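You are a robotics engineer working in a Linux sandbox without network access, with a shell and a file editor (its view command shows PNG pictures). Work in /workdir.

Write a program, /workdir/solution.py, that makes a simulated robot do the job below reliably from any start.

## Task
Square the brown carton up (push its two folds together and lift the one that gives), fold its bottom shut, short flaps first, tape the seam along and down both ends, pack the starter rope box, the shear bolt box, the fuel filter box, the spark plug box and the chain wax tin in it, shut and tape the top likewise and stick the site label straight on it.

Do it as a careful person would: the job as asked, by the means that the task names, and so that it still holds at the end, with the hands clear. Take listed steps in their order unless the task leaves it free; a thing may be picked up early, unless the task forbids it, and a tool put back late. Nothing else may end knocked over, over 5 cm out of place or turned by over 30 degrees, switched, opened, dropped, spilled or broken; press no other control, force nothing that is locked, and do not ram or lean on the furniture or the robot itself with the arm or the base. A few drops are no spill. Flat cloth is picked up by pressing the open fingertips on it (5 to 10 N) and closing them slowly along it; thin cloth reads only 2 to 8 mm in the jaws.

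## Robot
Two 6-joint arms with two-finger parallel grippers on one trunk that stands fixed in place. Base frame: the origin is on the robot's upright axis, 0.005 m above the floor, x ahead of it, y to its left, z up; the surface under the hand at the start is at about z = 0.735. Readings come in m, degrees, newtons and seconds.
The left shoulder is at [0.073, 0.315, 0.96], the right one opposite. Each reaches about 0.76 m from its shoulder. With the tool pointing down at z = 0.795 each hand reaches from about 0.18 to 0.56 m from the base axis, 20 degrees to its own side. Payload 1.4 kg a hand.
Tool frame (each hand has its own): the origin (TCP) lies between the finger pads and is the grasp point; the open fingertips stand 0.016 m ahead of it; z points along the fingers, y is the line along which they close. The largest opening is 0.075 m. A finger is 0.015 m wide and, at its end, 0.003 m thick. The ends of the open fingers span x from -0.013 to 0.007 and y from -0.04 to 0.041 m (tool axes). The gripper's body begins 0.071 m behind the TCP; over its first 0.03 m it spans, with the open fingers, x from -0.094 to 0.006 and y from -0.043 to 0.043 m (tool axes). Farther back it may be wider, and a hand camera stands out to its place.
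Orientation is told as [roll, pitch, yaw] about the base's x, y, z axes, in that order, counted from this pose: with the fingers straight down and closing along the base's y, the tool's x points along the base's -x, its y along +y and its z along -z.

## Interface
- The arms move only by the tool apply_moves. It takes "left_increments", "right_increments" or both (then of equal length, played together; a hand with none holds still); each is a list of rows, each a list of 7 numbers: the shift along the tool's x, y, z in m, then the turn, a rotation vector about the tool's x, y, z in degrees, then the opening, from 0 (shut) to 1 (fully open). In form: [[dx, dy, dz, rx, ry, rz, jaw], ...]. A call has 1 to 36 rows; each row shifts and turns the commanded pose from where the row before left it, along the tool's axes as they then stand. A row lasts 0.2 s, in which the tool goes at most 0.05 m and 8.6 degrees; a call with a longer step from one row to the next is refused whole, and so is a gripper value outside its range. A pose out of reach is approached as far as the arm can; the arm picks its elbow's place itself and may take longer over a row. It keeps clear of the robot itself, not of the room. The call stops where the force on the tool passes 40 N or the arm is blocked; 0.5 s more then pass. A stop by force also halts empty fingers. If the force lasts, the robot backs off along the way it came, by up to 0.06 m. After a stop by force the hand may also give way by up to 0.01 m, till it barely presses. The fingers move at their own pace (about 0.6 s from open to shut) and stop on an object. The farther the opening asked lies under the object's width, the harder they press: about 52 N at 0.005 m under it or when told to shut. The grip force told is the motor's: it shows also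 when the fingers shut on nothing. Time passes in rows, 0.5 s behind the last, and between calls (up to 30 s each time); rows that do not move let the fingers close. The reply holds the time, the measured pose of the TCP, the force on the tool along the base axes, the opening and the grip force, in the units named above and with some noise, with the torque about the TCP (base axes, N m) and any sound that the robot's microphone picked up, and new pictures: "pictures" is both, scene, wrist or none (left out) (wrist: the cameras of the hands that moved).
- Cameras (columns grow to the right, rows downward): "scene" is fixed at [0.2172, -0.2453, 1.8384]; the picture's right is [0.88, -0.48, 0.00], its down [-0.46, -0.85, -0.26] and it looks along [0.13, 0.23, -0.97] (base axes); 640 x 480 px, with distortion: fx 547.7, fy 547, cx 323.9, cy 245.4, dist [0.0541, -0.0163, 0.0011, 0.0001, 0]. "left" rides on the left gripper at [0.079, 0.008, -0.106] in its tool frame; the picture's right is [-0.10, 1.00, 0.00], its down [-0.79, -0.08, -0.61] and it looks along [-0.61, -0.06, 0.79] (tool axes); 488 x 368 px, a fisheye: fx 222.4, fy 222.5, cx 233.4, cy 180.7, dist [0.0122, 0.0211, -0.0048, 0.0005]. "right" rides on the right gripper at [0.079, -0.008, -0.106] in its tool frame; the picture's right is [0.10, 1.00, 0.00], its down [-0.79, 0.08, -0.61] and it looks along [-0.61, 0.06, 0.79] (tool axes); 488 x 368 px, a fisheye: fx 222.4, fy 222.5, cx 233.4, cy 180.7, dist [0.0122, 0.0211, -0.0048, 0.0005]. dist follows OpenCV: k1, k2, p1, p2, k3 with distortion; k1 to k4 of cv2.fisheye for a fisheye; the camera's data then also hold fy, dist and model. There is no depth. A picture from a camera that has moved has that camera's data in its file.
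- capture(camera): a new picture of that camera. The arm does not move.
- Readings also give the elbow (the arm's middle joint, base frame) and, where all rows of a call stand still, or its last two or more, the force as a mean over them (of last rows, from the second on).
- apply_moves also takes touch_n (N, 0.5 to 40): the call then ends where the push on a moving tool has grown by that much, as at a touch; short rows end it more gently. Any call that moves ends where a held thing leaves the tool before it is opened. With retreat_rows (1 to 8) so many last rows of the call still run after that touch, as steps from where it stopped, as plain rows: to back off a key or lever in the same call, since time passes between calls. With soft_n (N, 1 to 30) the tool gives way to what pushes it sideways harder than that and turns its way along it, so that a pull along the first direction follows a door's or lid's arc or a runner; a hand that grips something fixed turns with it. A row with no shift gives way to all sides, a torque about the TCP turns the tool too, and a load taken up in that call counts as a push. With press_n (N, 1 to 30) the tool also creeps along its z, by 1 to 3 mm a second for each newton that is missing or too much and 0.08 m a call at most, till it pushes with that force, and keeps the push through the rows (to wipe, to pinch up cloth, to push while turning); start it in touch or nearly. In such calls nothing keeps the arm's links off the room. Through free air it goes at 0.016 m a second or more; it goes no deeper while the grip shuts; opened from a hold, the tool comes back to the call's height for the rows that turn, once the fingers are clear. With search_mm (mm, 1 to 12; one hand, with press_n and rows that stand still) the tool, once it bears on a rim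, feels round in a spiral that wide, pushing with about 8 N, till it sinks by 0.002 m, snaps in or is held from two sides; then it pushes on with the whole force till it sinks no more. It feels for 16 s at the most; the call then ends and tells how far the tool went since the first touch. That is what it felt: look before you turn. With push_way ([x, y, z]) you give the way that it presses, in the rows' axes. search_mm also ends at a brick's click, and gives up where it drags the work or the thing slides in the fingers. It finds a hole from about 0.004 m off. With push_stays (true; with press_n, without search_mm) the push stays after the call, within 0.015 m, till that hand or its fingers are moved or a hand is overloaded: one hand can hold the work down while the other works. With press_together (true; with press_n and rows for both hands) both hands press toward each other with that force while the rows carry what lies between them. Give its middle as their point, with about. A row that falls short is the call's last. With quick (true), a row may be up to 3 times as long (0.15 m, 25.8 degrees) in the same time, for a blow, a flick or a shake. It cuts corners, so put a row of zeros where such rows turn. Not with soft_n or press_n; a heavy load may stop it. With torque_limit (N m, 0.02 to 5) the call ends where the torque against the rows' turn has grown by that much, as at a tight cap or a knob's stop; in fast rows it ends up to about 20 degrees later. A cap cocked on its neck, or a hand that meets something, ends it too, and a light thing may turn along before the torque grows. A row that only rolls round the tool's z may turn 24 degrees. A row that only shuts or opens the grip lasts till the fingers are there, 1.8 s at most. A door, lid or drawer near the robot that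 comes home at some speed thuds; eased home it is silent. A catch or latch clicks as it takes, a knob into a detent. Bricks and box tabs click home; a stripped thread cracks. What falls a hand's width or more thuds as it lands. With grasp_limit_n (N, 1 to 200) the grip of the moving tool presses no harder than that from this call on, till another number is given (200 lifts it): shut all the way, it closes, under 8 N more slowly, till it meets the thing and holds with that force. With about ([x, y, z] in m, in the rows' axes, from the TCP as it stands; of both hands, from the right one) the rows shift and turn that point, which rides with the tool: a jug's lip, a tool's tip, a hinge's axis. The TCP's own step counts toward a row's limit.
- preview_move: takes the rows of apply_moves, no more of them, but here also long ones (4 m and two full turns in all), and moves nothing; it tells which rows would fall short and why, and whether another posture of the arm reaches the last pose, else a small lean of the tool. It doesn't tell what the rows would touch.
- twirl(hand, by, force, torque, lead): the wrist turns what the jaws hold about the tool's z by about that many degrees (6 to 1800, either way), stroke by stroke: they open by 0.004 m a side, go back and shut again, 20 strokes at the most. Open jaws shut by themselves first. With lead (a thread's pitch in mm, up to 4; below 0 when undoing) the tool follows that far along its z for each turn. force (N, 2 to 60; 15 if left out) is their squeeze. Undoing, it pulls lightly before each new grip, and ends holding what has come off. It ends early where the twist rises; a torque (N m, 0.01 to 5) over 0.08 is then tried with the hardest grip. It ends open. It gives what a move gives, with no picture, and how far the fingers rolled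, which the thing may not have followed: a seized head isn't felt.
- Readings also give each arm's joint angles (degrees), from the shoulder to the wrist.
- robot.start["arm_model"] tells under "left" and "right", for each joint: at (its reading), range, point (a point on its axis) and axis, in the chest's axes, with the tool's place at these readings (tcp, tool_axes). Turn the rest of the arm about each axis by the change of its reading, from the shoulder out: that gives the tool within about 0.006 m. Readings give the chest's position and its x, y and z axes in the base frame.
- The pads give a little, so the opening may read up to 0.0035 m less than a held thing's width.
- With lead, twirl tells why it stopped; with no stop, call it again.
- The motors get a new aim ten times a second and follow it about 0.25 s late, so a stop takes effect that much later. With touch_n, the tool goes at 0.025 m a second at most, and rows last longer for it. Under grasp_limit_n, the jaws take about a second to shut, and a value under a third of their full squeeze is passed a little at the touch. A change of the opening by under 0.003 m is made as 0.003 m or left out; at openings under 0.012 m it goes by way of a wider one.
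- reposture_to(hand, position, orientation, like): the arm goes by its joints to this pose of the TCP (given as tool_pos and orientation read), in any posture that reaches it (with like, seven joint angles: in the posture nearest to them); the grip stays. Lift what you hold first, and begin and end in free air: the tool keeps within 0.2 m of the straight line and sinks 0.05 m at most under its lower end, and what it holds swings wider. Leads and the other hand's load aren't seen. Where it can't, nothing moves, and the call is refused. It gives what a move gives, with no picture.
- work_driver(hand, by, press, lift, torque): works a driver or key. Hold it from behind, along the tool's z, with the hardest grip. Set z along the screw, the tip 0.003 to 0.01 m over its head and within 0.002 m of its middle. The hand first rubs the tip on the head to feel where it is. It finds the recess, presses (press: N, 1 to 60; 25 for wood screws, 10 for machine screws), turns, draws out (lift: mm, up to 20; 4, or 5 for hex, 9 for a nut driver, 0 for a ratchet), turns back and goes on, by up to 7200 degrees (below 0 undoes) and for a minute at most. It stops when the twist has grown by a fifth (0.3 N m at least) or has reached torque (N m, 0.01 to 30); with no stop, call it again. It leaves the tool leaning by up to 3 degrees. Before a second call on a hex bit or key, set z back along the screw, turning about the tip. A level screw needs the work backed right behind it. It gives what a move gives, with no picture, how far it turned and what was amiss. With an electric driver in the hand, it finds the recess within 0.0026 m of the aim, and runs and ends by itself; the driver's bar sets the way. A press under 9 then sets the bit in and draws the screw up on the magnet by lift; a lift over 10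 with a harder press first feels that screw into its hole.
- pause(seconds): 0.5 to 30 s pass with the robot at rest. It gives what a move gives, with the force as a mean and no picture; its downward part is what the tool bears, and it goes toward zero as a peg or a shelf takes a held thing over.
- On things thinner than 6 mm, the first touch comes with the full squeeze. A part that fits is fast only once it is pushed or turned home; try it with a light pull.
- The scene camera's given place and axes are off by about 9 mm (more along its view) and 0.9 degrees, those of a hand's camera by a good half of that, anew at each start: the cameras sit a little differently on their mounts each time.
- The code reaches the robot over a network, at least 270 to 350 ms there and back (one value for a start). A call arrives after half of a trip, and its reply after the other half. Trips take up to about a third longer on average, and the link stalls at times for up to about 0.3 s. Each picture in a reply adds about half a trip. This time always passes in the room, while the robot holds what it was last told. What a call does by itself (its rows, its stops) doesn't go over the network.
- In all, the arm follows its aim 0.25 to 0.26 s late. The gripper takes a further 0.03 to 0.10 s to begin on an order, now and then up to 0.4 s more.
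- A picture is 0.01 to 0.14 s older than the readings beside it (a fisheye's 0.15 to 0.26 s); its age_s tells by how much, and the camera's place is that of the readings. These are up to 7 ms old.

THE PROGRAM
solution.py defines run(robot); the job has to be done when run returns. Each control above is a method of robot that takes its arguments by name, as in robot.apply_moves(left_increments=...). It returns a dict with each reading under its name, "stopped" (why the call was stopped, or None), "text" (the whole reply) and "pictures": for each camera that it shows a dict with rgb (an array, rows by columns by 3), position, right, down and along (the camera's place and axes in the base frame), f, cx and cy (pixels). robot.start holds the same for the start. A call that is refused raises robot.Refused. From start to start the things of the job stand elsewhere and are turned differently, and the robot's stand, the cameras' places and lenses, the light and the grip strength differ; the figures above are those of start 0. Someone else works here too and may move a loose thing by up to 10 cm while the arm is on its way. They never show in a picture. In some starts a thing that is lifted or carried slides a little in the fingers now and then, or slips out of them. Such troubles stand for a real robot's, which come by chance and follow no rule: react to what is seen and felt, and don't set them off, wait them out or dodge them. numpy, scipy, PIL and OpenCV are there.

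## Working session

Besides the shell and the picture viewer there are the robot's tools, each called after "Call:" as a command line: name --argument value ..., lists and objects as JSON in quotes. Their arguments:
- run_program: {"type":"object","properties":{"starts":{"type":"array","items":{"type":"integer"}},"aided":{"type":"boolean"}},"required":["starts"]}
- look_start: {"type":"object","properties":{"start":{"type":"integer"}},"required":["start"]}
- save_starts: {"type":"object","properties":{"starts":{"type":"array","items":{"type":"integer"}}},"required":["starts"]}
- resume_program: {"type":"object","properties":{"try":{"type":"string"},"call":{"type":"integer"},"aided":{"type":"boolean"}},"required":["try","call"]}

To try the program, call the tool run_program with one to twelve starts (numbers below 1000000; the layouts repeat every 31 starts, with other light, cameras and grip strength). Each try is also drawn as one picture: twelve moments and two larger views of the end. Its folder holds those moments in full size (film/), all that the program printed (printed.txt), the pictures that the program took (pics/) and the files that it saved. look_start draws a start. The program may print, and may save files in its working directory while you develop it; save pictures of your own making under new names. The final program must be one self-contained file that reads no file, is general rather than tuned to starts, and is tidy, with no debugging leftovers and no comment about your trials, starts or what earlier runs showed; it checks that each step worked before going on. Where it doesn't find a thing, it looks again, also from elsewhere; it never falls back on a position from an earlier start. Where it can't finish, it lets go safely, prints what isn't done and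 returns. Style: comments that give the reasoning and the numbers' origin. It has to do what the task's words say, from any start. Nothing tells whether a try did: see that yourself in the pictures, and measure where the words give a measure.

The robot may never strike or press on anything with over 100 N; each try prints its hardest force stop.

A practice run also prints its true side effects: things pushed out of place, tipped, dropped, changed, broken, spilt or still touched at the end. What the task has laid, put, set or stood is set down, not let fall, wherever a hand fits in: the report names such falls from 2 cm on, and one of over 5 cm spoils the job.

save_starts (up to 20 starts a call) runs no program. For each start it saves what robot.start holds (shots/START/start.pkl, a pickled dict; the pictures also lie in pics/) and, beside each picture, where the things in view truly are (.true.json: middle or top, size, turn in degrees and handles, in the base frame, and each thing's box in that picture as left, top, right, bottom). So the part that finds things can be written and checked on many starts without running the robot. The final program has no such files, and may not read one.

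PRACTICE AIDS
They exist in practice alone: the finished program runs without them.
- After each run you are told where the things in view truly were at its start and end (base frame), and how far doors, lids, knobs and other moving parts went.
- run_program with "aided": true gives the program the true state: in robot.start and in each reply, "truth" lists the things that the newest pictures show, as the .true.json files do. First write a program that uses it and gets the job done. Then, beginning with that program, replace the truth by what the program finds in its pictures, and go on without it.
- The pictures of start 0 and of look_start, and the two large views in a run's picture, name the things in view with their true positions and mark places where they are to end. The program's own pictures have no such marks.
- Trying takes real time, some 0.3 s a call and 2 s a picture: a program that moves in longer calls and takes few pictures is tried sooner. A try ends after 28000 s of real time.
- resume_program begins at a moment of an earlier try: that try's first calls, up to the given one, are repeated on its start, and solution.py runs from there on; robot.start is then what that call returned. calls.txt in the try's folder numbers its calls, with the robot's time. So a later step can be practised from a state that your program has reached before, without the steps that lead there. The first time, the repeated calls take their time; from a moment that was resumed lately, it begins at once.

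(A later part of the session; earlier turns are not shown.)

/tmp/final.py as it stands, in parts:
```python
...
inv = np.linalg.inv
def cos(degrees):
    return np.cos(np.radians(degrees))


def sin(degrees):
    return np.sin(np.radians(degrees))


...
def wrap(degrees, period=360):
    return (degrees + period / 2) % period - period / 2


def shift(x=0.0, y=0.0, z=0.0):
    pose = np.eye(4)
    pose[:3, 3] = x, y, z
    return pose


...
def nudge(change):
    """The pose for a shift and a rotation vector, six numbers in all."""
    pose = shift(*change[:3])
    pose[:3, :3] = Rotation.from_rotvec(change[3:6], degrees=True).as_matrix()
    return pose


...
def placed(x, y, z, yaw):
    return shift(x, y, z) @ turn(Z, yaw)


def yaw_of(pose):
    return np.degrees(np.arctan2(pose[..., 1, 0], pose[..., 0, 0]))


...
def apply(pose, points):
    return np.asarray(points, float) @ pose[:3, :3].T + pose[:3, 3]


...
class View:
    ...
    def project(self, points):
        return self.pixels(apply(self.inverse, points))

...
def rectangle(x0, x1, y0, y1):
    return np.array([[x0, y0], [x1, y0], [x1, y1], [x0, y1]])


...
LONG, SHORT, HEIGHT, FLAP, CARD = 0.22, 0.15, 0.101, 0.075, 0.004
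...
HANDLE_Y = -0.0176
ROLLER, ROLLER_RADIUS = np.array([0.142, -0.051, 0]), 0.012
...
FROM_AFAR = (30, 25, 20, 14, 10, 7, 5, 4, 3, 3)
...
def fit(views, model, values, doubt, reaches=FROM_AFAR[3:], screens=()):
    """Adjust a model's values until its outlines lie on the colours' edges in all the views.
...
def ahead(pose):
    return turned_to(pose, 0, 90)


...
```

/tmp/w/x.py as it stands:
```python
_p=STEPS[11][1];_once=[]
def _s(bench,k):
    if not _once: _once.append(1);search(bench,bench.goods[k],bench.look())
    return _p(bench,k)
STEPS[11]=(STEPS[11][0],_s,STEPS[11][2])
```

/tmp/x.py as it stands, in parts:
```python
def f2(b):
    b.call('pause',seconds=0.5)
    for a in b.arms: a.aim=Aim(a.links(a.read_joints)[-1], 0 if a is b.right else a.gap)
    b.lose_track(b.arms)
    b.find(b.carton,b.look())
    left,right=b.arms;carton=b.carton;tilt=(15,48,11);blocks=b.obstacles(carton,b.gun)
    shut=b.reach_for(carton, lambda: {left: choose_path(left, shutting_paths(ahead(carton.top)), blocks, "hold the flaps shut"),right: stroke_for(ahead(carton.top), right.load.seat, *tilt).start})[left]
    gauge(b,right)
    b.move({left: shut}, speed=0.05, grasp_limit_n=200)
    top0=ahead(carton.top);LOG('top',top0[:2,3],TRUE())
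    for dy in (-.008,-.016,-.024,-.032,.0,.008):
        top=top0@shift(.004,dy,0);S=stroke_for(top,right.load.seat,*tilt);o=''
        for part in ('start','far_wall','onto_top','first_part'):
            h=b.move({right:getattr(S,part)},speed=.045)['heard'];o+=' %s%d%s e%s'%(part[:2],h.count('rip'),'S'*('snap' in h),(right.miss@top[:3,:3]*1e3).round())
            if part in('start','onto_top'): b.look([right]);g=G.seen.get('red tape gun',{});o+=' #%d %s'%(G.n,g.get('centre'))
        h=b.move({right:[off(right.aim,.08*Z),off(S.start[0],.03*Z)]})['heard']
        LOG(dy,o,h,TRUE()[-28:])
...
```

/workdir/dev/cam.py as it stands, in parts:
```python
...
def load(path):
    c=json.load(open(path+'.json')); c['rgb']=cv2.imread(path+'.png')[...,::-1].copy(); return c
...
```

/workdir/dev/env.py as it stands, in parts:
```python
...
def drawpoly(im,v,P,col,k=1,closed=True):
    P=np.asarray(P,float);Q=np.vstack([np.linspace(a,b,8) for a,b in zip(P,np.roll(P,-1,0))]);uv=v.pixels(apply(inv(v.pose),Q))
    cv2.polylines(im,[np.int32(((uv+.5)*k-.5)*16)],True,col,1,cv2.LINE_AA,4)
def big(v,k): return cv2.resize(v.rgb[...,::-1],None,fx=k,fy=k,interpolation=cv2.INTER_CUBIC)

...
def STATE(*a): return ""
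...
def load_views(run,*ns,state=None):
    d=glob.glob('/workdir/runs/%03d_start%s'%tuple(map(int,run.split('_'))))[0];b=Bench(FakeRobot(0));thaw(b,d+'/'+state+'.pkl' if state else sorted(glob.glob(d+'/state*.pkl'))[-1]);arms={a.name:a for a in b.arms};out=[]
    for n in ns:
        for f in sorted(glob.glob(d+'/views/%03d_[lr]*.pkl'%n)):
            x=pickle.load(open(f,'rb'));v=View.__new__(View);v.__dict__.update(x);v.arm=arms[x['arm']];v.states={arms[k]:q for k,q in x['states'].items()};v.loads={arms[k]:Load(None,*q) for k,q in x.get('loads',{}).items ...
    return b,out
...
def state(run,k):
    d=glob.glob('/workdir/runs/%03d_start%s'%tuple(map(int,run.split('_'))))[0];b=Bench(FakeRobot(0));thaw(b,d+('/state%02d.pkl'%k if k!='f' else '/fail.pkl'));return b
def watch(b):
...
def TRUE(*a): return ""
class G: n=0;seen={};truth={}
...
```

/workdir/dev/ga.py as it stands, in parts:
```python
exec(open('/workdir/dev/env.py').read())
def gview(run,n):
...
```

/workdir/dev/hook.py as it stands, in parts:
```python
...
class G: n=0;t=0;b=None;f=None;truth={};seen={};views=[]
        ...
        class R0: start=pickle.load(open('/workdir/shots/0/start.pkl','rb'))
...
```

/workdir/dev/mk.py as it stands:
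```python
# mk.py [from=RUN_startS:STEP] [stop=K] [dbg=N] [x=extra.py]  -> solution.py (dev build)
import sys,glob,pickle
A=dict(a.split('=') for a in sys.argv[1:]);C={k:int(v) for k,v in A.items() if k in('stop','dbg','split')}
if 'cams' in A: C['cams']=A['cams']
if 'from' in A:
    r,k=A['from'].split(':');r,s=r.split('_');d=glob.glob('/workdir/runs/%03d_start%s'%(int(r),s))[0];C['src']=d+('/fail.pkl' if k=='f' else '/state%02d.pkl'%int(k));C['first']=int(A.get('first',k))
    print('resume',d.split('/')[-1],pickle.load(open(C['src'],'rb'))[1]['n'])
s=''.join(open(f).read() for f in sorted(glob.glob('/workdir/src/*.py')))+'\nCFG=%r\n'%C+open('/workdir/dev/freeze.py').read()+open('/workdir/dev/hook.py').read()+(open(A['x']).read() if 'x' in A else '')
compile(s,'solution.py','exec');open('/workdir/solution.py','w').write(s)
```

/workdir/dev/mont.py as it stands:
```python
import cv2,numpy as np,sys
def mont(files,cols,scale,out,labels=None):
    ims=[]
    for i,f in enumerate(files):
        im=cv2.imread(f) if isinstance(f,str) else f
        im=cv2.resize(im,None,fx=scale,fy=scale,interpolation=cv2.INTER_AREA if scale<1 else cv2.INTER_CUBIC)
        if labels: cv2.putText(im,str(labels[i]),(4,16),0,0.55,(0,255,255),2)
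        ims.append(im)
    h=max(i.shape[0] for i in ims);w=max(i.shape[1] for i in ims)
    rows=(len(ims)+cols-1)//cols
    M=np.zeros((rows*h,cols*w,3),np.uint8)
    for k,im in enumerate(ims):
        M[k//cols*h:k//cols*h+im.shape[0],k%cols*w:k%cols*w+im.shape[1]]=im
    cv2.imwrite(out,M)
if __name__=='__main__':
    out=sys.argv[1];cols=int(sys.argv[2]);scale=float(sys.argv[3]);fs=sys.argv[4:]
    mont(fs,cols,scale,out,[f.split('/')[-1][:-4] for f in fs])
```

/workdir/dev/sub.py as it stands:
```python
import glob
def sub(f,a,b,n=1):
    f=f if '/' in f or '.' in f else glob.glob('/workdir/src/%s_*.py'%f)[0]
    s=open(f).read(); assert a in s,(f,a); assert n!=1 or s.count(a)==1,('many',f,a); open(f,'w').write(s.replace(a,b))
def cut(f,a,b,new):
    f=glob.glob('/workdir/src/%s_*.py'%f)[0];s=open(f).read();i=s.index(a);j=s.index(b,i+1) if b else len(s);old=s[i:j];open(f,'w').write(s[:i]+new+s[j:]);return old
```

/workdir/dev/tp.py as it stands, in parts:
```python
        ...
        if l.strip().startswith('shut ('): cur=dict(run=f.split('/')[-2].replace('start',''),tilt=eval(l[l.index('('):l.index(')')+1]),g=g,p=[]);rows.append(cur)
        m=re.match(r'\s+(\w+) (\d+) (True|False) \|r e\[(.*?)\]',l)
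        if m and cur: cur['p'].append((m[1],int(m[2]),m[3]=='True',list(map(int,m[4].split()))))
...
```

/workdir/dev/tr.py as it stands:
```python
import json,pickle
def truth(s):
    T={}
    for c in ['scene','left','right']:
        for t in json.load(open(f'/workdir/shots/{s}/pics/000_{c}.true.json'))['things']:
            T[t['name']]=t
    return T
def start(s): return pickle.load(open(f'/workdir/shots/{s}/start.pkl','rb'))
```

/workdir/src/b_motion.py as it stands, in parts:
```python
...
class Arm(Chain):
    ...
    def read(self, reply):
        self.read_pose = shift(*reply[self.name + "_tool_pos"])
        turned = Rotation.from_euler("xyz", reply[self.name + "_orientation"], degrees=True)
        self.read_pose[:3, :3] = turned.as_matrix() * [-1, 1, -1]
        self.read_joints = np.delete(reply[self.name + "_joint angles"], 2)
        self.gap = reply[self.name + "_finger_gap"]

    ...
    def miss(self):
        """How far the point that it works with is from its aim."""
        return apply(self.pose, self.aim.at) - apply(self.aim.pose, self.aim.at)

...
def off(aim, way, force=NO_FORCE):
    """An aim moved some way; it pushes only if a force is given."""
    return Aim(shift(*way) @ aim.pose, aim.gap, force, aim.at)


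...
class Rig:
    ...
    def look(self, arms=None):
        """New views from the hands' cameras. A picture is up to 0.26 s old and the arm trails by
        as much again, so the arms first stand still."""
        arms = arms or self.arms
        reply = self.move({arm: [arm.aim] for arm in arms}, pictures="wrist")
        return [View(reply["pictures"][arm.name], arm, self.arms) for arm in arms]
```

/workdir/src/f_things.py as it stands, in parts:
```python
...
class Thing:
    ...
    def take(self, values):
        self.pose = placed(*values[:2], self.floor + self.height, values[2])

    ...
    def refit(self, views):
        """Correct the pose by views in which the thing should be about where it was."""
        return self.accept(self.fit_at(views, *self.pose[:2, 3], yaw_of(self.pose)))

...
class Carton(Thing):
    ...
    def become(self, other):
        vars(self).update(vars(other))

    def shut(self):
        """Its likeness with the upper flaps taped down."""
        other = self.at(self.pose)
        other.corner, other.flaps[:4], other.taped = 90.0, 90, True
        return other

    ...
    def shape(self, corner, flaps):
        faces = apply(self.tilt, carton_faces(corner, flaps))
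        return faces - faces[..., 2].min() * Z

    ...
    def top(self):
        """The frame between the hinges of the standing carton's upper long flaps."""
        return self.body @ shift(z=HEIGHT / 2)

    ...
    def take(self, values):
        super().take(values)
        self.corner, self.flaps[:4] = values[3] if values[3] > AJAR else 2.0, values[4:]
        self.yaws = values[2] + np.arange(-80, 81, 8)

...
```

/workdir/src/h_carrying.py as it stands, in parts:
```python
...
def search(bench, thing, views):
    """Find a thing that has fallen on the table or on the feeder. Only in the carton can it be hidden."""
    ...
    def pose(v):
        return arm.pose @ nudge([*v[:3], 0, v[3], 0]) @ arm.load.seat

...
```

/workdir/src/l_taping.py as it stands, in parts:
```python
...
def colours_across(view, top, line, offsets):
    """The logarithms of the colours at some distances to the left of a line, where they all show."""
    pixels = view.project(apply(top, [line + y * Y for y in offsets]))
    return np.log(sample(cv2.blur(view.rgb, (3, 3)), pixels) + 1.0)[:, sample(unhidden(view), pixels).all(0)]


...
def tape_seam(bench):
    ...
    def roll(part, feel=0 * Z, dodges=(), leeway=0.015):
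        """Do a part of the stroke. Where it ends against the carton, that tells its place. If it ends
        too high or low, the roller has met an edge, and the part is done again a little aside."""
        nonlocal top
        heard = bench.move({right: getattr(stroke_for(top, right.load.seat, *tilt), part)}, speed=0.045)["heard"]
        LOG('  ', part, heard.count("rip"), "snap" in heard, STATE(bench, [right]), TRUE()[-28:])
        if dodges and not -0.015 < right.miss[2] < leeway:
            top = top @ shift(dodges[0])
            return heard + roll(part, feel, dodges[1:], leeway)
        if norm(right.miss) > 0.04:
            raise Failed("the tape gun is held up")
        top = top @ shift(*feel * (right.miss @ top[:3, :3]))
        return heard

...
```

Call:
resume_program --try "169_start240" --call 131 --aided true

```text
start 240: the program ran to its end; ended at 480 s after 15 calls; force stops 0; side effects: sp carton front bottom is still touched; sp gun is still touched; picture: runs/180_start240/film.png
truly, at the start (base frame, m): brown carton middle [0.483, 0.14, 0.737], turned -73.0 degrees; starter rope box middle [0.429, 0.503, 0.747], turned -89.0 degrees; brown carton inside top [0.441, 0.127, 0.813], turned -73.0 degrees; shear bolt box middle [0.327, 0.407, 0.75], turned -21.0 degrees; fuel filter box middle [0.315, 0.534, 0.754], turned 159.0 degrees; spark plug box middle [0.45, 0.334, 0.748], turned 94.0 degrees; chain wax tin middle [0.453, -0.39, 0.752], turned 28.0 degrees; site label middle [0.569, 0.393, 0.81], turned -75.0 degrees; brown carton back bottom flap middle [0.441, -0.029, 0.746], turned to 0.0 degrees (shut 90.0, open 0.0); brown carton front bottom flap middle [0.398, 0.114, 0.737], turned to 0.0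 degrees (shut 90.0, open 0.0); brown carton left bottom flap middle [0.392, 0.149, 0.743], turned to 0.0 degrees (shut 90.0, open 0.0); brown carton back wall middle [0.526, -0.004, 0.746], turned to 178.0 degrees (shut 90.0, open 0.0); brown carton left wall middle [0.473, 0.173, 0.743], turned to 2.0 degrees (shut 90.0, open 0.0); brown carton back top flap middle [0.611, 0.021, 0.746], turned to 0.0 degrees (shut 90.0, open 0.0); red tape gun middle [0.554, -0.216, 0.764], turned 21.0 degrees; brown carton front top flap middle [0.568, 0.165, 0.737], turned to 0.0 degrees (shut 90.0, open 0.0)
truly, at the end (base frame, m): brown carton middle [0.421, 0.019, 0.861], turned -164.0 degrees; starter rope box middle [0.429, 0.503, 0.747], turned -89.0 degrees; brown carton inside top [0.442, -0.055, 0.906], turned -164.0 degrees; shear bolt box middle [0.327, 0.407, 0.75], turned -21.0 degrees; fuel filter box middle [0.315, 0.534, 0.754], turned 159.0 degrees; spark plug box middle [0.358, 0.608, 0.748], turned -170.0 degrees; chain wax tin middle [0.453, -0.39, 0.752], turned 28.0 degrees; site label middle [0.569, 0.393, 0.81], turned -75.0 degrees; brown carton right bottom flap middle [0.373, -0.074, 0.904], turned to 95.1 degrees (shut 90.0, open 0.0); brown carton front bottom flap middle [0.431, -0.018, 0.911], turned to 90.5 degrees (shut 90.0, open 0.0); brown carton right wall middle [0.336, -0.085, 0.861], turned to 91.8 degrees (shut 90.0, open 0.0); red tape gun middle [0.501, -0.035, 1.077], turned 17.0 degrees; brown carton back bottom flap middle [0.457, -0.091, 0.911], turned to 90.4 degrees (shut 90.0, open 0.0); brown carton back wall middle [0.467, -0.128, 0.861], turned to 88.2 degrees (shut 90.0, open 0.0); brown carton right top flap middle [0.336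, -0.085, 0.776], turned to -0.0 degrees (shut 90.0, open 0.0); brown carton front top flap middle [0.42, 0.021, 0.772], turned to -4.4 degrees (shut 90.0, open 0.0)
truly, parts that move: brown carton back bottom flap turns from 90 (shut) to 0 (open) degrees: 0 at the start, 0 to 90.5 on the way, 90.4 at the end; brown carton front bottom flap turns from 90 (shut) to 0 (open) degrees: 0 at the start, 0 to 90.5 on the way, 90.5 at the end; brown carton left bottom flap turns from 90 (shut) to 0 (open) degrees: 0 at the start, 0 to 95.4 on the way, 95.4 at the end; brown carton back wall turns from 90 (shut) to 0 (open) degrees: 178 at the start, 88.2 to 178 on the way, 88.2 at the end; brown carton left wall turns from 90 (shut) to 0 (open) degrees: 2 at the start, 2 to 2 on the way, 2 at the end; brown carton back top flap turns from 90 (shut) to 0 (open) degrees: 0 at the start, 0 to 0 on the way, 0 at the end; brown carton front top flap turns from 90 (shut) to 0 (open) degrees: 0 at the start, -4.4 to 0 on the way, -4.4 at the end; brown carton right bottom flap turns from 90 (shut) to 0 (open) degrees: 94.1 at the start, 94.1 to 95.1 on the way, 95.1 at the end
FAIL the right hand cannot reach that far
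```

```bash
cd /workdir; cut -c1-250 runs/180_start240/log.txt
```

```text
== 5 t #141 t=0 cpu=0
  fit #145 carton  [ 0.431 -0.048] [17 90 90 90 90 90] m0.79 985 d[-3  0  4] bbf=90 fbf=90 lbf=95 rbf=94 brown=[0.417, 0.025] -164
  fit #147 carton  [ 0.435 -0.045] [15 91 90 90 90 90] m0.75 1021 d[ 3  3 -2] bbf=90 fbf=90 lbf=95 rbf=94 brown=[0.417, 0.025] -164
  gauge #148 tape gun [-0.909 -0.791  0.825] 0.9207 202.6 False
top [ 0.435 -0.045] bbf=90 fbf=90 lbf=95 rbf=94 brown=[0.42, 0.019] -164
  FAILED #155 the right hand cannot reach that far
command_for:261 <- move:360 <- _mv:2953 <- f2:3019 <- persist:3022 <- run:2988
  > fail #156 t=479 |l e[-9  6 -2] 3d F[ 0  1 23] g35 |r e[ 3  0 -1] 0d F[-4  1 -7] g21 bbf=90 fbf=90 lbf=95 rbf=95 brown=[0.421, 0.019] -164
```

```bash
cd /workdir; sed -n 175,330p src/f_things.py; cat src/e_sight.py | sed -n '/^def fit(/,$p'
```

```text
        self.pose, self.neighbours = None, []
        self.yaws = range(-135, -40, 5)  # flat, it lies with its folds to the left and right
        self.corner, self.flaps, self.tilt = 2.0, np.zeros(8), turn(X, 90)
        self.taped = False  # whether the flaps at +z are

    def at(self, pose):
        """A likeness of the carton at another pose."""
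        other = copy.copy(self)
        other.pose, other.flaps = pose, self.flaps.copy()
        return other

    def become(self, other):
        vars(self).update(vars(other))

    def shut(self):
        """Its likeness with the upper flaps taped down."""
        other = self.at(self.pose)
        other.corner, other.flaps[:4], other.taped = 90.0, 90, True
        return other

    def tipped(self, goal):
        """Its likeness after a quarter turn away from the robot. When it then stands, its ends are
        renamed so that +z is up."""
        other = self.at(goal)
        other.tilt = (turn(Y, 90) @ inv(ahead(self.pose)) @ self.pose @ self.tilt).round()
        if other.tilt[2, 2] < 0:
            other.tilt, other.flaps = other.tilt @ turn(Y, 180), np.roll(self.flaps, 4)
            other.corner, other.taped = 180 - self.corner, False
        if other.tilt[2, 2] > 0:
            other.pose, other.tilt = goal @ other.tilt, np.eye(4)
        other.yaws = yaw_of(other.pose) + np.arange(-40, 41, 8)
        return other

    @property
    def stands(self):
        return self.tilt[2, 2] > 0.5

    @property
    def is_tube(self):
        """Whether it still lies on a long wall, as it did when it was flat."""
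        return np.allclose(self.tilt, turn(X, 90))

    def holds(self, pose):
        return (np.abs(inv(self.pose) @ pose)[:2, 3] < [LONG / 2, SHORT / 2]).all()

    def shape(self, corner, flaps):
        faces = apply(self.tilt, carton_faces(corner, flaps))
        return faces - faces[..., 2].min() * Z

    @property
    def faces(self):
        return self.shape(self.corner, self.flaps)

    @property
    def boxes(self):
        return [np.c_[self.faces.min((0, 1)), self.faces.max((0, 1))].ravel()]

    @property
    def body(self):
        """The frame in its middle."""
        return resting(self.pose, self.tilt, carton_faces(self.corner, self.flaps))

    @property
    def top(self):
        """The frame between the hinges of the standing carton's upper long flaps."""
        return self.body @ shift(z=HEIGHT / 2)

    def blocks(self):
        if self.pose is None:
            return []
        return [block(-length / 2, length / 2, -CARD, 0, 0, depth, self.body @ pose)
                for pose, length, depth in carton_panels(self.corner, self.flaps)]

    def fit_at(self, views, x, y, yaw):
        def model(v):
            return {"card": apply(placed(v[0], v[1], 0, v[2]),
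                                  self.shape(v[3], np.r_[v[4:], self.flaps[4:]]))}
        # Shut flaps hold the walls square. The farther an open one was bent, the less sure is its angle.
        doubt = [0.03, 0.03, 10, 10 if self.flaps.max() < 80 else 0.5,
                 *np.where(self.flaps[:4] > 85, 0.01, 2 + self.flaps[:4] / 10)]
        return fit(views, model, [x, y, yaw, self.corner, *self.flaps[:4]], doubt, FROM_AFAR, self.screens())

    def take(self, values):
        super().take(values)
        self.corner, self.flaps[:4] = values[3] if values[3] > AJAR else 2.0, values[4:]
        self.yaws = values[2] + np.arange(-80, 81, 8)

    def merit(self, found):
        """Turned by a quarter it has much the same outline, so less turn counts for more."""
        return found.match - (0 if self.pose is None else abs(wrap(found.values[2] - yaw_of(self.pose))) / 900)

    def fits_on(self, views, free):
        """Once it is no longer flat, the ground plan tells its place only roughly. Until it is
        tipped up, it may have opened by any angle."""
        if self.pose is None:
            return super().fits_on(views, free)
        other, fits = self.at(self.pose), []
        on_the_spot = [(*self.pose[:2, 3], yaw_of(self.pose) + turned) for turned in (-45, 0, 45)]
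        for corner in (2, 25, 55, 85) if self.is_tube else [self.corner]:
            other.corner = corner
            fits += [other.fit_at(views, *covering(views, "card", other.faces, *guess))
                     for guess in other.guesses(views, free)[:2] + on_the_spot]
        return fits
def fit(views, model, values, doubt, reaches=FROM_AFAR[3:], screens=()):
    """Adjust a model's values until its outlines lie on the colours' edges in all the views.

    model(values) gives {colour: faces}. match is the share of the outline that lies within two
    pixels of an edge, shown the outline's length in pixels, doubt what is left of the first doubt.
    """
    first, doubt = np.array(values, float), np.array(doubt, float)
    values = first.copy()
    middle = np.vstack(list(model(values).values())).mean((0, 1))
    sights = [unscreened(view, middle, screens) for view in views]
    for reach in reaches:
        parts = model(values)
        varied = [model(values + change) for change in np.diag(doubt * 1e-3)]
        normal, slope = np.eye(len(values)), (first - values) / doubt
        matched = shown = 0.0
        for colour, faces in parts.items():
            points = np.array([rims(each[colour], 12)[:, 1::2].reshape(-1, 3)
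                               for each in [parts] + varied])
            for view, in_sight in zip(views, sights):
                shows, normals, lengths, misses = outline_misses(view, colour, faces, max(reach, 6), in_sight)
                pixels = view.project(points[:, shows])
                effect = ((pixels[1:] - pixels[0]) * normals).sum(-1) / 1e-3
                # About every 20 pixels of outline count as one measurement good to a pixel; close
                # by, where a pixel is under 1.5 mm, that is the unit instead.
                size = np.maximum(0.0015 * view.focal[0] / norm(points[0, shows] - view.pose[:3, 3]), 1)
                lengths = lengths / size
                weights = np.nan_to_num(lengths / 20 / (size ** 2 + (2.5 * misses / reach) ** 2))
                normal += effect * weights @ effect.T
                slope += effect @ (weights * np.nan_to_num(misses))
                matched += lengths[np.abs(misses) <= 2 * size].sum()
                shown += lengths.sum()
        values += np.linalg.solve(normal, slope) * doubt
    return Fit(values, matched / max(shown, 1), shown, np.sqrt(np.diag(inv(normal))) * doubt)
```

```bash
cd /workdir; cat > /tmp/t.py <<'E'
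exec(open('/workdir/dev/env.py').read())
import re
R=[]
for f in sorted(glob.glob('/workdir/runs/1[4-6]*/log.txt')):
    run=f.split('/')[-2].replace('start','')
    if int(run[:3]) not in (144,145,147,149,151,152,154,157,158,163): continue
    for sec in open(f).read().split('\n== '):
        m=re.match(r'(== )?(5|15) t',sec)
        if not m: continue
        k=int(m[2]);s=re.search(r'fit #(\d+) carton +\[(.*?)\] \[(.*?)\].*\n  seam',sec)
        if not s: continue
        pre=sec[:s.start()];last=pre[pre.rindex('   shut ('):]
        rips=''.join(x[1]+'S'*(x[2]=='True') for x in re.findall(r'\n +(start|far_wall|onto_top|first_part|along|to_edge|round_edge|near_wall) (\d+) (\w+)',last))
        try: b,(v,)=load_views(run,int(s[1]),state='state%02d'%k)
        except Exception as e: continue
        c=b.carton;c.become(c.shut());x,y=map(float,s[2].split());c.pose=placed(x,y,0,float(s[3].split()[0]));c.refit([v])
        ys=np.arange(-.055,.0551,.001);o=[]
        for xx in (.085,0,-.085):
            line=np.linspace([xx-.01,0,CARD],[xx+.01,0,CARD],5)
            C=colours_across(v,c.top,line,ys)
            if not C.shape[1]: o.append(np.nan);continue
            p=(C@[1,0,-1]).mean(1);cs=np.r_[0,np.cumsum(p-p.mean())];w=np.abs(cs[48:]-cs[:-48])
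            o.append((ys[w.argmax()]+.0235)*1e3 if w.max()>3 else np.nan)
        le=re.search(r'e\[(.*?)\]',last)[1]
        R.append((run,k,o,rips,le,pre.count('   shut ('),sec.count('FAILED')))
pickle.dump(R,open('/tmp/R.pkl','wb'))
O=np.array([r[2] for r in R]);print(len(R),np.nanmean(O,0),np.nanstd(O,0),np.nanmin(O,0),np.nanmax(O,0))
for k in (5,15): o=O[[r[1]==k for r in R]];print(k,np.nanmean(o,0),np.nanstd(o,0))
for r in R:
    if np.nanmax(np.abs(np.r_[r[2],0]))>11 or 'S' in r[3] or r[3][0]=='0' or r[5]>1: print(r[0],r[1],np.round(r[2]),*r[3:])
E
python3 /tmp/t.py
```

```text
208 [-4.295 -3.985 -3.888] [5.628 5.41  5.812] [-31.5 -18.5 -20.5] [21.5 18.5 16.5]
5 [-5.092 -4.873 -4.837] [4.951 4.724 5.236]
15 [-3.448 -3.042 -2.846] [6.155 5.911 6.221]
144_110 5 [3. 4. 4.] 11106002 -12   3  -2 2 1
144_120 5 [-12.  -9. -11.] 111150100 -2 -7  2 1 0
145_126 5 [-13. -12. -12.] 11115011  0 -4  0 1 0
145_130 5 [ -8.  -9. -11.] 111150101  1 -2  4 1 0
145_130 15 [-13. -18. -20.] 11115001 -5  0 -1 1 0
145_132 5 [-2. -3. -5.] 11115011 -18   3  -5 2 1
145_137 5 [-16. -16. -15.] 111150101 -4 -3  2 1 0
145_137 15 [22. 19. 17.] 11114101 -3 -2 -2 1 0
147_138 5 [ -7. -10. -13.] 11114102 -2 -4  3 1 0
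147_142 5 [-16. -12.  nan] 11105101 -6 -5  1 1 0
147_148 5 [-5. -4. -4.] 11105102 -13   4  -2 2 1
149_157 5 [-10. -12. -13.] 121150101 -6 -4  2 1 0
149_160 5 [ 9. 11. 12.] 11115101 -2  0  2 1 0
151_162 5 [nan -3. -2.] 11104001S -7 -9  3 1 1
151_168 5 [-13. -12. -12.] 11115010 -5 -2  1 1 0
151_168 15 [-32.  15.  13.] 11114101 -4 -2 -5 1 0
151_172 5 [-2. -2. -2.] 11105111 -3 -4  2 2 4
152_179 5 [-12. -10. -10.] 11115011 -3 -5  4 1 0
152_182 5 [-11.  -9.  -7.] 11115101 -2 -5  4 1 0
154_188 5 [-10. -13. -15.] 11125111 -1 -5  0 1 0
154_191 5 [ 9. 11. 12.] 11115101 -1 -5  3 1 0
154_192 5 [ -7.  -9. -11.] 111150101 -3  0  1 1 0
154_192 15 [-10. -12. -12.] 11114002 -4  4 -1 1 0
154_193 15 [-4. -5. nan] 2S1105101 -8 -7 -1 1 0
154_197 5 [-5. -4. nan] 11105101 -2 -3 -1 2 2
157_199 5 [-12. -12. -12.] 11105011 -2 -2  1 1 0
157_199 15 [17. 15. 13.] 11105111  1 -5 -6 1 0
157_200 5 [14. 11.  7.] 11114111 -1 -4  4 1 0
157_202 5 [ -9. -10. -14.] 11115011 -2 -5  2 1 0
157_202 15 [-4. -5. -6.] 1111501S1 -4 -4 -2 1 1
157_203 15 [-3. -4. -4.] 11115001 -2 -1 -2 2 1
158_212 15 [-5. -5. nan] 11114001 -20   6  -4 2 1
158_213 5 [-13. -10.  -7.] 11115001 -5 -5  1 1 0
158_218 5 [nan nan nan] 00010001 -2 -2  2 1 1
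158_219 5 [-15. -12.  -9.] 11115001 -2 -2  2 1 0
163_223 5 [ nan -14. -13.] 111140000 -2 -4  3 1 1
163_223 15 [nan nan -7.] 11110S001 -4 -4 -3 1 1
163_233 5 [-10. -11. -17.] 11115011 -2 -5  2 1 0
```

```bash
cd /workdir; cat > /tmp/t2.py <<'E'
import re,pickle,glob,numpy as np
np.set_printoptions(precision=2,suppress=True,linewidth=200)
R=pickle.load(open('/tmp/R.pkl','rb'));A=[];y=[];N=[]
num=lambda s:np.array([float(x) for x in re.findall(r'-?\d+\.?\d*',s)])
for run,k,o,rips,le,n,nf in R:
    if n>1 or np.isnan(o[1]): continue
    r,s=run.split('_');sec=[x for x in open('runs/%s_start%s/log.txt'%(r,s)).read().split('\n== ') if x.startswith('%d t'%k)][0]
    pre,post=sec.split('   shut (')[:2]
    g=re.findall(r'gauge #\d+ tape gun (\[.*?\])',pre);gs=sum(num(x) for x in g)
    fl=re.findall(r'fit #\d+ carton +\[(.*?)\] \[(.*?)\].*brown=\[(.*?)\] (-?\d+)',pre)
    t1=re.search(r'brown=\[(.*?)\] (-?\d+)',post.split('\n')[0])
    if not fl or not t1: continue
    fl=fl[-1];yaw=np.radians((num(fl[1])[0]+90)%180-90);lat=np.array([-np.sin(yaw),np.cos(yaw)])
    def cen(p,a): a=np.radians(float(a));return num(p)+.077*np.array([-np.sin(a),np.cos(a)])*(1 if k==5 else -1)
    c0,c1=cen(fl[2],fl[3]),cen(t1[1],t1[2])
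    e=num(re.search(r'along \d+ \w+ \|r e\[(.*?)\]',post)[1]);e2=num(re.search(r'first_part \d+ \w+ \|r e\[(.*?)\]',post)[1])
    A.append([1,*gs,num(le)[:2]@lat,(c1-c0)@lat*1e3,(num(fl[0])-c0)@lat*1e3,e[:2]@lat,e2[:2]@lat,np.degrees(yaw)/10,k==15]);y.append(o[1]);N.append((run,k))
A=np.array(A,float);y=np.array(y);names='1 gx gz sw lmiss drag fiterr e e2 yaw top'.split()
print(len(y),y.std());print(names);print('mean',A.mean(0));print('sd',A.std(0));print('corr',np.array([0]+[np.corrcoef(a,y)[0,1] for a in A.T[1:]]))
c=np.linalg.lstsq(A,y,rcond=None)[0];print('coef',c,(y-A@c).std())
for i in np.argsort(-abs(y+4))[:14]: print(N[i],y[i].round(),A[i,1:])
E
python3 /tmp/t2.py
```

```text
191 5.478986924297198
['1', 'gx', 'gz', 'sw', 'lmiss', 'drag', 'fiterr', 'e', 'e2', 'yaw', 'top']
mean [ 1.    0.4   1.19  0.98 -2.16 -0.94  1.21 -1.95  0.12  1.27  0.49]
sd [0.   1.3  1.56 1.07 2.44 1.42 1.45 1.98 1.62 0.82 0.5 ]
corr [ 0.   -0.07 -0.13 -0.13  0.07  0.01 -0.01 -0.    0.08  0.26  0.18]
coef [-6.44 -0.44 -0.51 -0.32 -0.14 -0.62 -0.55 -0.06  0.16  1.72  1.97] 5.104137314347412
('145_137', 15) 19.0 [-1.23  3.5   1.46 -1.56  0.   -0.92 -2.4  -1.27  0.8   1.  ]
('151_168', 15) 15.0 [-1.29  1.54 -0.51 -1.42  0.    0.21 -4.66 -2.26  0.8   1.  ]
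('157_199', 15) 15.0 [ 1.59  1.24 -0.73 -5.09  0.   -0.06 -3.81 -1.13  0.8   1.  ]
('149_160', 5) 11.0 [ 0.83  1.48  1.19  0.42 -3.18 -1.07 -0.27  1.75  1.2   0.  ]
('154_191', 5) 11.0 [ 0.07  0.57  0.69 -4.68 -2.21  0.87 -1.25 -2.23  1.2   0.  ]
('157_200', 5) 11.0 [-0.07 -1.86  1.83 -3.9  -0.1  -1.33 -4.33 -1.26  0.5   0.  ]
('145_130', 15) -18.0 [-0.87  2.53  2.15  0.17  0.    1.31 -0.14 -0.1   0.2   1.  ]
('145_137', 5) -16.0 [ 2.63  2.43  1.44 -3.07 -0.11 -1.16 -4.91 -0.95 -0.1   0.  ]
('145_125', 15) 8.0 [ 1.79 -0.2   0.36 -3.59  0.    1.32 -5.33 -1.68  1.    1.  ]
('149_154', 15) 8.0 [ 1.16  1.67  0.64  1.33  0.    1.72 -0.3  -0.3   2.5   1.  ]
('149_160', 15) 7.0 [-1.16  1.41 -0.05 -4.02  0.    2.18 -1.83  1.33  2.7   1.  ]
('145_126', 15) 7.0 [-0.79 -0.07  0.9  -1.92  0.    1.17 -5.5  -1.24  1.6   1.  ]
('152_185', 15) 7.0 [1.2  0.9  0.24 1.33 0.   2.57 1.09 1.57 2.5  1.  ]
('151_166', 15) 7.0 [ 1.46 -0.76 -1.2   0.03  0.    2.67 -3.14 -0.45  2.7   1.  ]
```

```bash
cd /workdir; sed -n 1,98p src/b_motion.py; cat > /tmp/t3.py <<'E'
exec(open('/workdir/dev/env.py').read())
import re
R=pickle.load(open('/tmp/R.pkl','rb'));A=[];y=[];N=[]
num=lambda s:np.array([float(x) for x in re.findall(r'-?\d+\.?\d*',s)])
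for i,(run,k,o,rips,le,n,nf) in enumerate(R):
    if n>1 or np.isnan(o[1]) or (abs(o[1]+4)<6 and i%4): continue
    r,s=run.split('_');sec=[x for x in open('runs/%s_start%s/log.txt'%(r,s)).read().split('\n== ') if x.startswith('%d t'%k)][0]
    pre,post=sec.split('   shut (')[:2]
    fl=re.findall(r'fit #(\d+) carton +\[(.*?)\] \[(.*?)\]',pre)[-1]
    b,V=load_views(run,int(fl[0]),state='state%02d'%k)
    if len(V)<2: continue
    c=b.carton;b.gun.pose=None;c.take(np.r_[num(fl[1]),num(fl[2])]);c.refit(V);P=ahead(c.pose);F=apply(inv(P)@c.pose,c.faces);row=[]
    for v in V:
        f=fit([v],lambda u:{'card':apply(P@shift(*u),F)},[0,0],[.02,.02],FROM_AFAR);row+=[*f.values*1e3,f.match]
    A.append(row);y.append(o[1]);N.append((run,k))
A=np.array(A);y=np.array(y)
print(len(y),[np.corrcoef(a,y)[0,1].round(2) for a in A.T],A.std(0))
for i in np.argsort(-abs(y+4))[:20]: print(N[i],y[i].round(),A[i].round(1))
E
python3 /tmp/t3.py
```

```text
# ---------------------------------------------------------------- moving the arms

# The joints give like springs (degrees per N m, from 80 and 10 N m per radian), and friction makes
# them trail their command by TRAIL. Unseen by the motors, the links bend by a further 7 % of that
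# give and the gears have a little play. All this is fed forward, so that a hand gets to where it
# is sent and pushes there with the force that is asked.
GIVE = np.degrees(1 / np.array([80, 80, 80, 10, 10, 10]))
TRAIL = np.array([0.2, 0.68, 0.6, 0.46, 0.41, 0.37])
BEND, PLAY = 0.07 * GIVE, 0.12
SWEEP = np.array([1.7, 1.7, 1.4, 1, 1, 1])  # how far a degree of each joint moves the hand
NO_FORCE = np.zeros(3)
FINGERTIP = TIP * Z

# Where a hand is to go: the tool's pose, the jaws' gap (None keeps it), the force that it is to
# exert there and the point of the tool frame that exerts it.
Aim = namedtuple("Aim", "pose gap force at", defaults=(None, NO_FORCE, FINGERTIP))
# What a hand carries: its weight, and its centre of mass, pose and shape in the tool frame. If it
# droops, the hand is still that far from its place when the load first touches the table.
Load = namedtuple("Load", "thing weight centre seat blocks balls droop",
                  defaults=(None, 0.0, FINGERTIP, None, (), np.zeros((0, 4)), np.zeros(3)))


class Arm(Chain):
    """One arm: what it was last told, what it reads, and how its readings are off."""

    def __init__(self, name, reply):
        super().__init__(SIDES[name], 0.74)  # good to a centimetre; the survey measures it
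        self.name = name
        self.zero_error = np.zeros(6)
        self.heading = np.zeros(6)  # the way each joint last went, from -1 to 1
        self.load = Load()
        self.read(reply)
        self.command, self.astray = self.read_pose, False  # astray: the command is only a guess
        self.mount = inv(self.read_pose) @ camera_pose(reply["pictures"][name])
        self.aim = Aim(self.links(self.read_joints)[-1], OPENING)
        self.grey = None  # the table's colour in this hand's camera
        self.motor_aim = self.read_joints

    def read(self, reply):
        self.read_pose = shift(*reply[self.name + "_tool_pos"])
        turned = Rotation.from_euler("xyz", reply[self.name + "_orientation"], degrees=True)
        self.read_pose[:3, :3] = turned.as_matrix() * [-1, 1, -1]
        self.read_joints = np.delete(reply[self.name + "_joint angles"], 2)
        self.gap = reply[self.name + "_finger_gap"]

    def strain(self, q, aim):
        """The joint torques from load and push, and the joints' unread bending with them."""
        frames = self.links(q)
        outer = (self.torques(frames, apply(frames[-1], aim.at), -aim.force)
                 + self.torques(frames, apply(frames[-1], self.load.centre), -self.load.weight * Z))
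        total = outer + self.own_weight(frames)
        # The play is taken up the way the torque goes; an unloaded link lags behind its motor.
        return outer, BEND * total + PLAY * np.tanh(total * GIVE * 9 - self.heading * 2)

    @property
    def joints(self):
        q = self.read_joints + self.zero_error
        return q + self.strain(q, self.aim)[1]

    @property
    def pose(self):
        return self.links(self.joints)[-1]

    @property
    def tip(self):
        return apply(self.pose, FINGERTIP)

    @property
    def miss(self):
        """How far the point that it works with is from its aim."""
        return apply(self.pose, self.aim.at) - apply(self.aim.pose, self.aim.at)

    def command_for(self, aim):
        """The pose, as the robot reads poses, to which it has to be sent to reach an aim."""
        q, margin = self.joints_for(aim.pose)
        if margin < -4:  # more than any zero error could make up for
            raise Failed(f"the {self.name} hand cannot reach that far")
        outer, bent = self.strain(q, aim)
        q = q - self.zero_error - GIVE * outer
        self.heading = np.clip(self.heading + (q - self.motor_aim) / 0.12, -1, 1)
        self.motor_aim = q
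        # The elbow is kept a little bent: stretched, it could go over to the other side.
        q = np.clip(q - bent + TRAIL * self.heading, JOINT_LOW + [1, 1, 18, 1, 1, 1], JOINT_HIGH - 1)
        return Chain(self.side).links(q)[-1]

    def increment(self, command, gap):
        row = [*change_of(self.command, command).tolist(), float(gap / OPENING)]
        self.command, self.aim = command, self.aim._replace(gap=gap)
        return row

    def stopped_among(self, gaps):
        """The jaws keep to the row at which a call has ended, and not to its last one."""
        reached = [gap for gap in gaps if gap < self.gap + 0.003]
        self.aim = self.aim._replace(gap=max(reached, default=min(gaps)))


84 [np.float64(-0.17), np.float64(0.36), np.float64(0.09), np.float64(-0.16), np.float64(-0.42), np.float64(0.14)] [1.308 1.333 0.122 0.543 0.878 0.055]
('145_137', 15) 19.0 [ 1.6  1.   0.6 -0.7 -1.9  0.9]
('151_168', 15) 15.0 [ 1.8  1.3  0.5 -0.5 -3.2  0.9]
('157_199', 15) 15.0 [ 1.1  1.9  0.5 -1.5 -2.5  0.9]
('154_191', 5) 11.0 [ 1.4  0.4  1.  -1.4 -1.   0.9]
('157_200', 5) 11.0 [ 3.7  0.1  0.7 -0.4  0.   1. ]
('149_160', 5) 11.0 [ 2.2  0.5  0.9 -0.8 -1.   0.9]
('145_130', 15) -18.0 [ 1.3 -0.3  0.7 -0.3 -0.2  0.9]
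('145_137', 5) -16.0 [ 2.6  0.3  0.8 -0.6 -0.6  0.9]
('149_154', 15) 8.0 [-0.7  4.2  0.6 -0.1 -2.6  0.9]
('145_125', 15) 8.0 [ 0.8  1.4  0.5 -0.5 -1.3  0.9]
('151_166', 15) 7.0 [-0.9  4.8  0.7 -0.9 -1.8  0.9]
('152_185', 15) 7.0 [ 0.2  1.3  0.8 -1.5 -2.7  1. ]
('145_126', 15) 7.0 [ 1.1  2.9  0.4  0.  -1.6  0.9]
('149_160', 15) 7.0 [-0.1  3.8  0.7 -1.2 -2.9  1. ]
('163_223', 5) -14.0 [ 0.5  0.3  0.7 -0.2 -0.5  1. ]
('147_141', 15) 6.0 [-0.9  4.1  0.7 -0.6 -1.3  0.9]
('157_198', 15) 6.0 [-0.2  1.4  0.9 -0.1 -1.4  1. ]
('151_172', 15) 6.0 [ 0.7  2.4  0.7 -0.1 -2.1  1. ]
('154_197', 15) 6.0 [-0.8  5.3  0.6  0.6 -2.5  0.9]
('157_209', 15) 6.0 [ 0.2  2.8  0.8 -0.7 -1.9  1. ]
```

```bash
cd /workdir; cat > /tmp/t4.py <<'E'
exec(open('/workdir/dev/env.py').read())
import re
ims=[]
for run,k in [('145_137',15),('157_199',15),('154_191',5),('145_130',15),('145_137',5),('163_223',5),('158_218',5),('154_188',5)]:
    r,s=run.split('_');sec=[x for x in open('runs/%s_start%s/log.txt'%(r,s)).read().split('\n== ') if x.startswith('%d t'%k)][0]
    s=re.search(r'fit #(\d+) carton +\[(.*?)\] \[(.*?)\].*\n  seam',sec);print(s[0][:70])
    b,(v,)=load_views(run,int(s[1]),state='state%02d'%k)
    c=b.carton;c.become(c.shut());x,y=map(float,s[2].split());c.pose=placed(x,y,0,float(s[3].split()[0]))
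    im=big(v,2)
    drawpoly(im,v,apply(c.top,[[-.11,0,CARD],[.11,0,CARD]]),(255,0,0),2);drawpoly(im,v,apply(c.top,np.c_[rectangle(-LONG/2,LONG/2,-SHORT/2,SHORT/2),[CARD]*4]),(255,0,255),2)
    u=(v.project(c.top[:3,3])*2).astype(int);im=cv2.copyMakeBorder(im,200,200,300,300,0)[u[1]+100:u[1]+380,u[0]+70:u[0]+530].copy();cv2.putText(im,run,(5,20),0,.6,(0,255,255),2);ims.append(im)
cv2.imwrite('v/a.png',np.vstack([np.hstack(ims[:4]),np.hstack(ims[4:])]))
E
python3 /tmp/t4.py
```

```text
fit #349 carton  [ 0.507 -0.146] [ 8 90 90 90 90 90] m0.63 738 d[0 5 0
fit #364 carton  [ 0.499 -0.146] [ 7 90 90 90 90 90] m0.61 737 d[-1  5
fit #140 carton  [ 0.457 -0.105] [12 90 90 90 90 90] m0.68 582 d[-6 -5
fit #328 carton  [ 0.461 -0.189] [-181   90   90   90   90   90] m0.64
fit #136 carton  [ 0.489 -0.147] [178  90  90  90  90  90] m0.65 482 d
fit #130 carton  [ 0.431 -0.189] [176  90  90  90  90  90] m0.76 509 d
fit #127 carton  [ 0.474 -0.058] [-168   90   90   90   90   90] m0.71
fit #138 carton  [ 0.478 -0.093] [-170   90   90   90   90   90] m0.82
```

View /workdir/v/a.png

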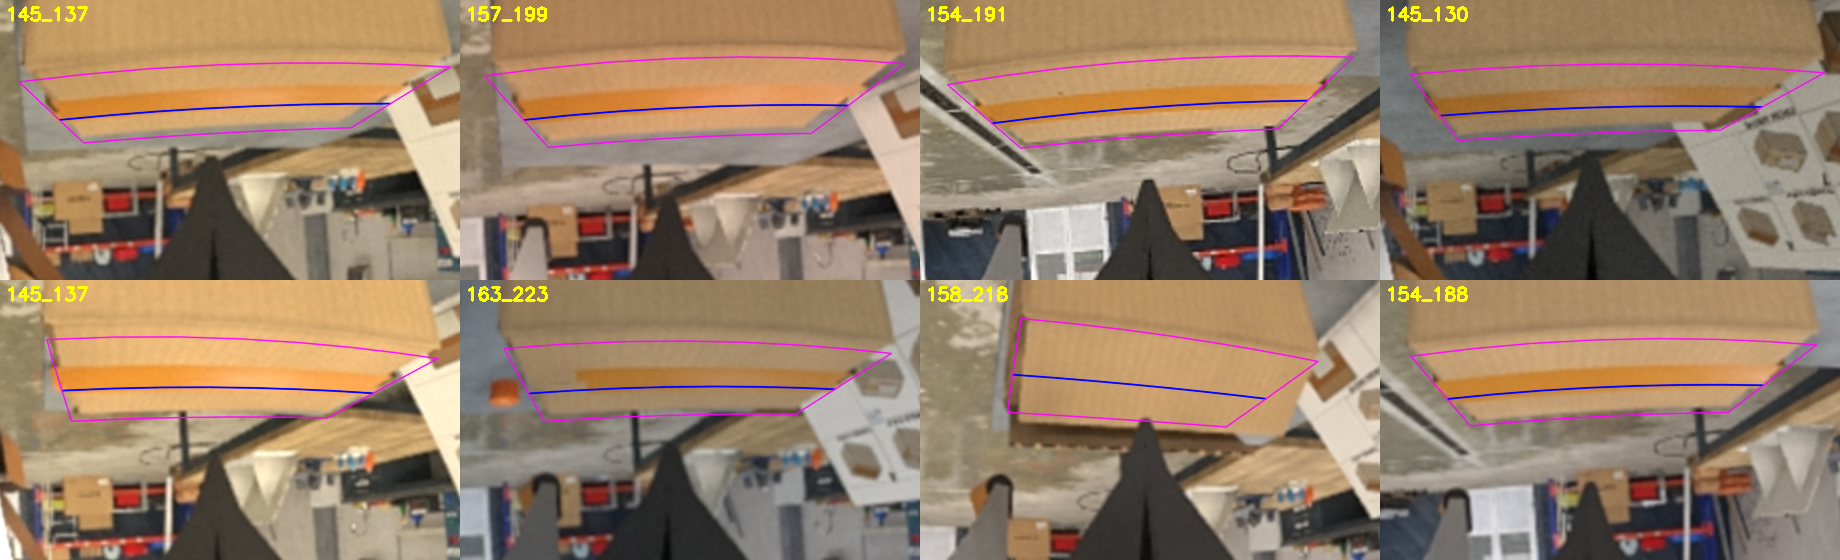

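```bash
cd /workdir; cat >> dev/hook.py <<'E'
def LAT():
    from scipy.optimize import least_squares as ls
    g,c=G.seen.get('red tape gun'),G.seen.get('inside')
    if not(g and c and 'tilt' in g and 'handles' in g): return 'lat?'
    r=G.b.right;R0=r.pose@r.load.seat;R0[:3,3]=g['centre']
    def res(v):
        P=R0@nudge([0,0,0,*v[:3]]);return [*(apply(P,[v[3],HANDLE_Y,0])-g['handles'][0])*1e3,wrap(yaw_of(P)-g['yaw']),np.degrees(np.arccos(P[2,2]))-g['tilt']]
    v=ls(res,[0,0,0,-.094]).x;P=inv(ahead(placed(*c['top'],c['yaw'])))@R0@nudge([0,0,0,*v[:3]])
    return 'roller%s axis%s'%((apply(P,ROLLER)*1e3).round().astype(int),np.degrees(np.arcsin(P[[0,2],2])).round().astype(int))
E
python3 - <<'E'
s=open('/tmp/x.py').read()
s=s.replace("""            if part in('start','onto_top'): b.look([right]);g=G.seen.get('red tape gun',{});o+=' #%d %s'%(G.n,g.get('centre'))""","""            if part in('start','onto_top'): o+=' '+LAT()""").replace(" e%s'%(part[:2],h.count('rip'),'S'*('snap' in h),(right.miss@top[:3,:3]*1e3).round())","'%(part[:2],h.count('rip'),'S'*('snap' in h))")
s=s.replace("[off(right.aim,.08*Z),off(S.start[0],.03*Z)]","[off(right.aim,.025*Z),off(right.aim,.03*Z-.1*top[:3,1]),S.start[0]]").replace("(-.008,-.016,-.024,-.032,.0,.008)","(-.008,-.016,-.024,-.032,-.04,.0,.008,.016)")
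open('/tmp/x.py','w').write(s)
exec(open('/workdir/dev/sub.py').read())
sub('l','STATE(bench, [right]), TRUE()[-28:])','STATE(bench, [right]), LAT())')
open('/workdir/dev/env.py','a').write('def LAT(*a): return ""\n')
E
python3 dev/mk.py from=176_240:6 first=5 stop=6 dbg=0 cams=wrist x=/tmp/x.py
```

```text
resume 176_start240 141
```

Call:
resume_program --try "169_start240" --call 131 --aided true

```text
start 240: the program ran to its end; ended at 477 s after 13 calls; force stops 0; side effects: sp carton front bottom is still touched; sp gun is still touched; picture: runs/181_start240/film.png
truly, at the start (base frame, m): brown carton middle [0.483, 0.14, 0.737], turned -73.0 degrees; starter rope box middle [0.429, 0.503, 0.747], turned -89.0 degrees; brown carton inside top [0.441, 0.127, 0.813], turned -73.0 degrees; shear bolt box middle [0.327, 0.407, 0.75], turned -21.0 degrees; fuel filter box middle [0.315, 0.534, 0.754], turned 159.0 degrees; spark plug box middle [0.45, 0.334, 0.748], turned 94.0 degrees; chain wax tin middle [0.453, -0.39, 0.752], turned 28.0 degrees; site label middle [0.569, 0.393, 0.81], turned -75.0 degrees; brown carton back bottom flap middle [0.441, -0.029, 0.746], turned to 0.0 degrees (shut 90.0, open 0.0); brown carton front bottom flap middle [0.398, 0.114, 0.737], turned to 0.0 degrees (shut 90.0, open 0.0); brown carton left bottom flap middle [0.392, 0.149, 0.743], turned to 0.0 degrees (shut 90.0, open 0.0); brown carton back wall middle [0.526, -0.004, 0.746], turned to 178.0 degrees (shut 90.0, open 0.0); brown carton left wall middle [0.473, 0.173, 0.743], turned to 2.0 degrees (shut 90.0, open 0.0); brown carton back top flap middle [0.611, 0.021, 0.746], turned to 0.0 degrees (shut 90.0, open 0.0); red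 tape gun middle [0.554, -0.216, 0.764], turned 21.0 degrees; brown carton front top flap middle [0.568, 0.165, 0.737], turned to 0.0 degrees (shut 90.0, open 0.0)
truly, at the end (base frame, m): brown carton middle [0.42, 0.019, 0.861], turned -164.0 degrees; starter rope box middle [0.429, 0.503, 0.747], turned -89.0 degrees; brown carton inside top [0.441, -0.055, 0.906], turned -164.0 degrees; shear bolt box middle [0.327, 0.407, 0.75], turned -21.0 degrees; fuel filter box middle [0.315, 0.534, 0.754], turned 159.0 degrees; spark plug box middle [0.358, 0.608, 0.748], turned -170.0 degrees; chain wax tin middle [0.453, -0.39, 0.752], turned 28.0 degrees; site label middle [0.569, 0.393, 0.81], turned -75.0 degrees; brown carton right bottom flap middle [0.372, -0.074, 0.904], turned to 95.1 degrees (shut 90.0, open 0.0); brown carton front bottom flap middle [0.431, -0.018, 0.911], turned to 90.5 degrees (shut 90.0, open 0.0); brown carton right wall middle [0.336, -0.085, 0.861], turned to 91.8 degrees (shut 90.0, open 0.0); red tape gun middle [0.501, -0.036, 1.076], turned 17.0 degrees; brown carton back bottom flap middle [0.456, -0.091, 0.911], turned to 90.4 degrees (shut 90.0, open 0.0); brown carton back wall middle [0.467, -0.128, 0.861], turned to 88.2 degrees (shut 90.0, open 0.0); brown carton right top flap middle [0.336, -0.085, 0.776], turned to -0.0 degrees (shut 90.0, open 0.0); brown carton front top flap middle [0.42, 0.021, 0.772], turned to -4.0 degrees (shut 90.0, open 0.0)
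truly, parts that move: brown carton back bottom flap turns from 90 (shut) to 0 (open) degrees: 0 at the start, 0 to 90.5 on the way, 90.4 at the end; brown carton front bottom flap turns from 90 (shut) to 0 (open) degrees: 0 at the start, 0 to 90.5 on the way, 90.5 at the end; brown carton left bottom flap turns from 90 (shut) to 0 (open) degrees: 0 at the start, 0 to 95.4 on the way, 95.4 at the end; brown carton back wall turns from 90 (shut) to 0 (open) degrees: 178 at the start, 88.2 to 178 on the way, 88.2 at the end; brown carton left wall turns from 90 (shut) to 0 (open) degrees: 2 at the start, 2 to 2 on the way, 2 at the end; brown carton back top flap turns from 90 (shut) to 0 (open) degrees: 0 at the start, 0 to 0 on the way, 0 at the end; brown carton front top flap turns from 90 (shut) to 0 (open) degrees: 0 at the start, -4 to 0 on the way, -4 at the end; brown carton right bottom flap turns from 90 (shut) to 0 (open) degrees: 94.1 at the start, 94.1 to 95.1 on the way, 95.1 at the end
FAIL the right hand cannot reach that far
```

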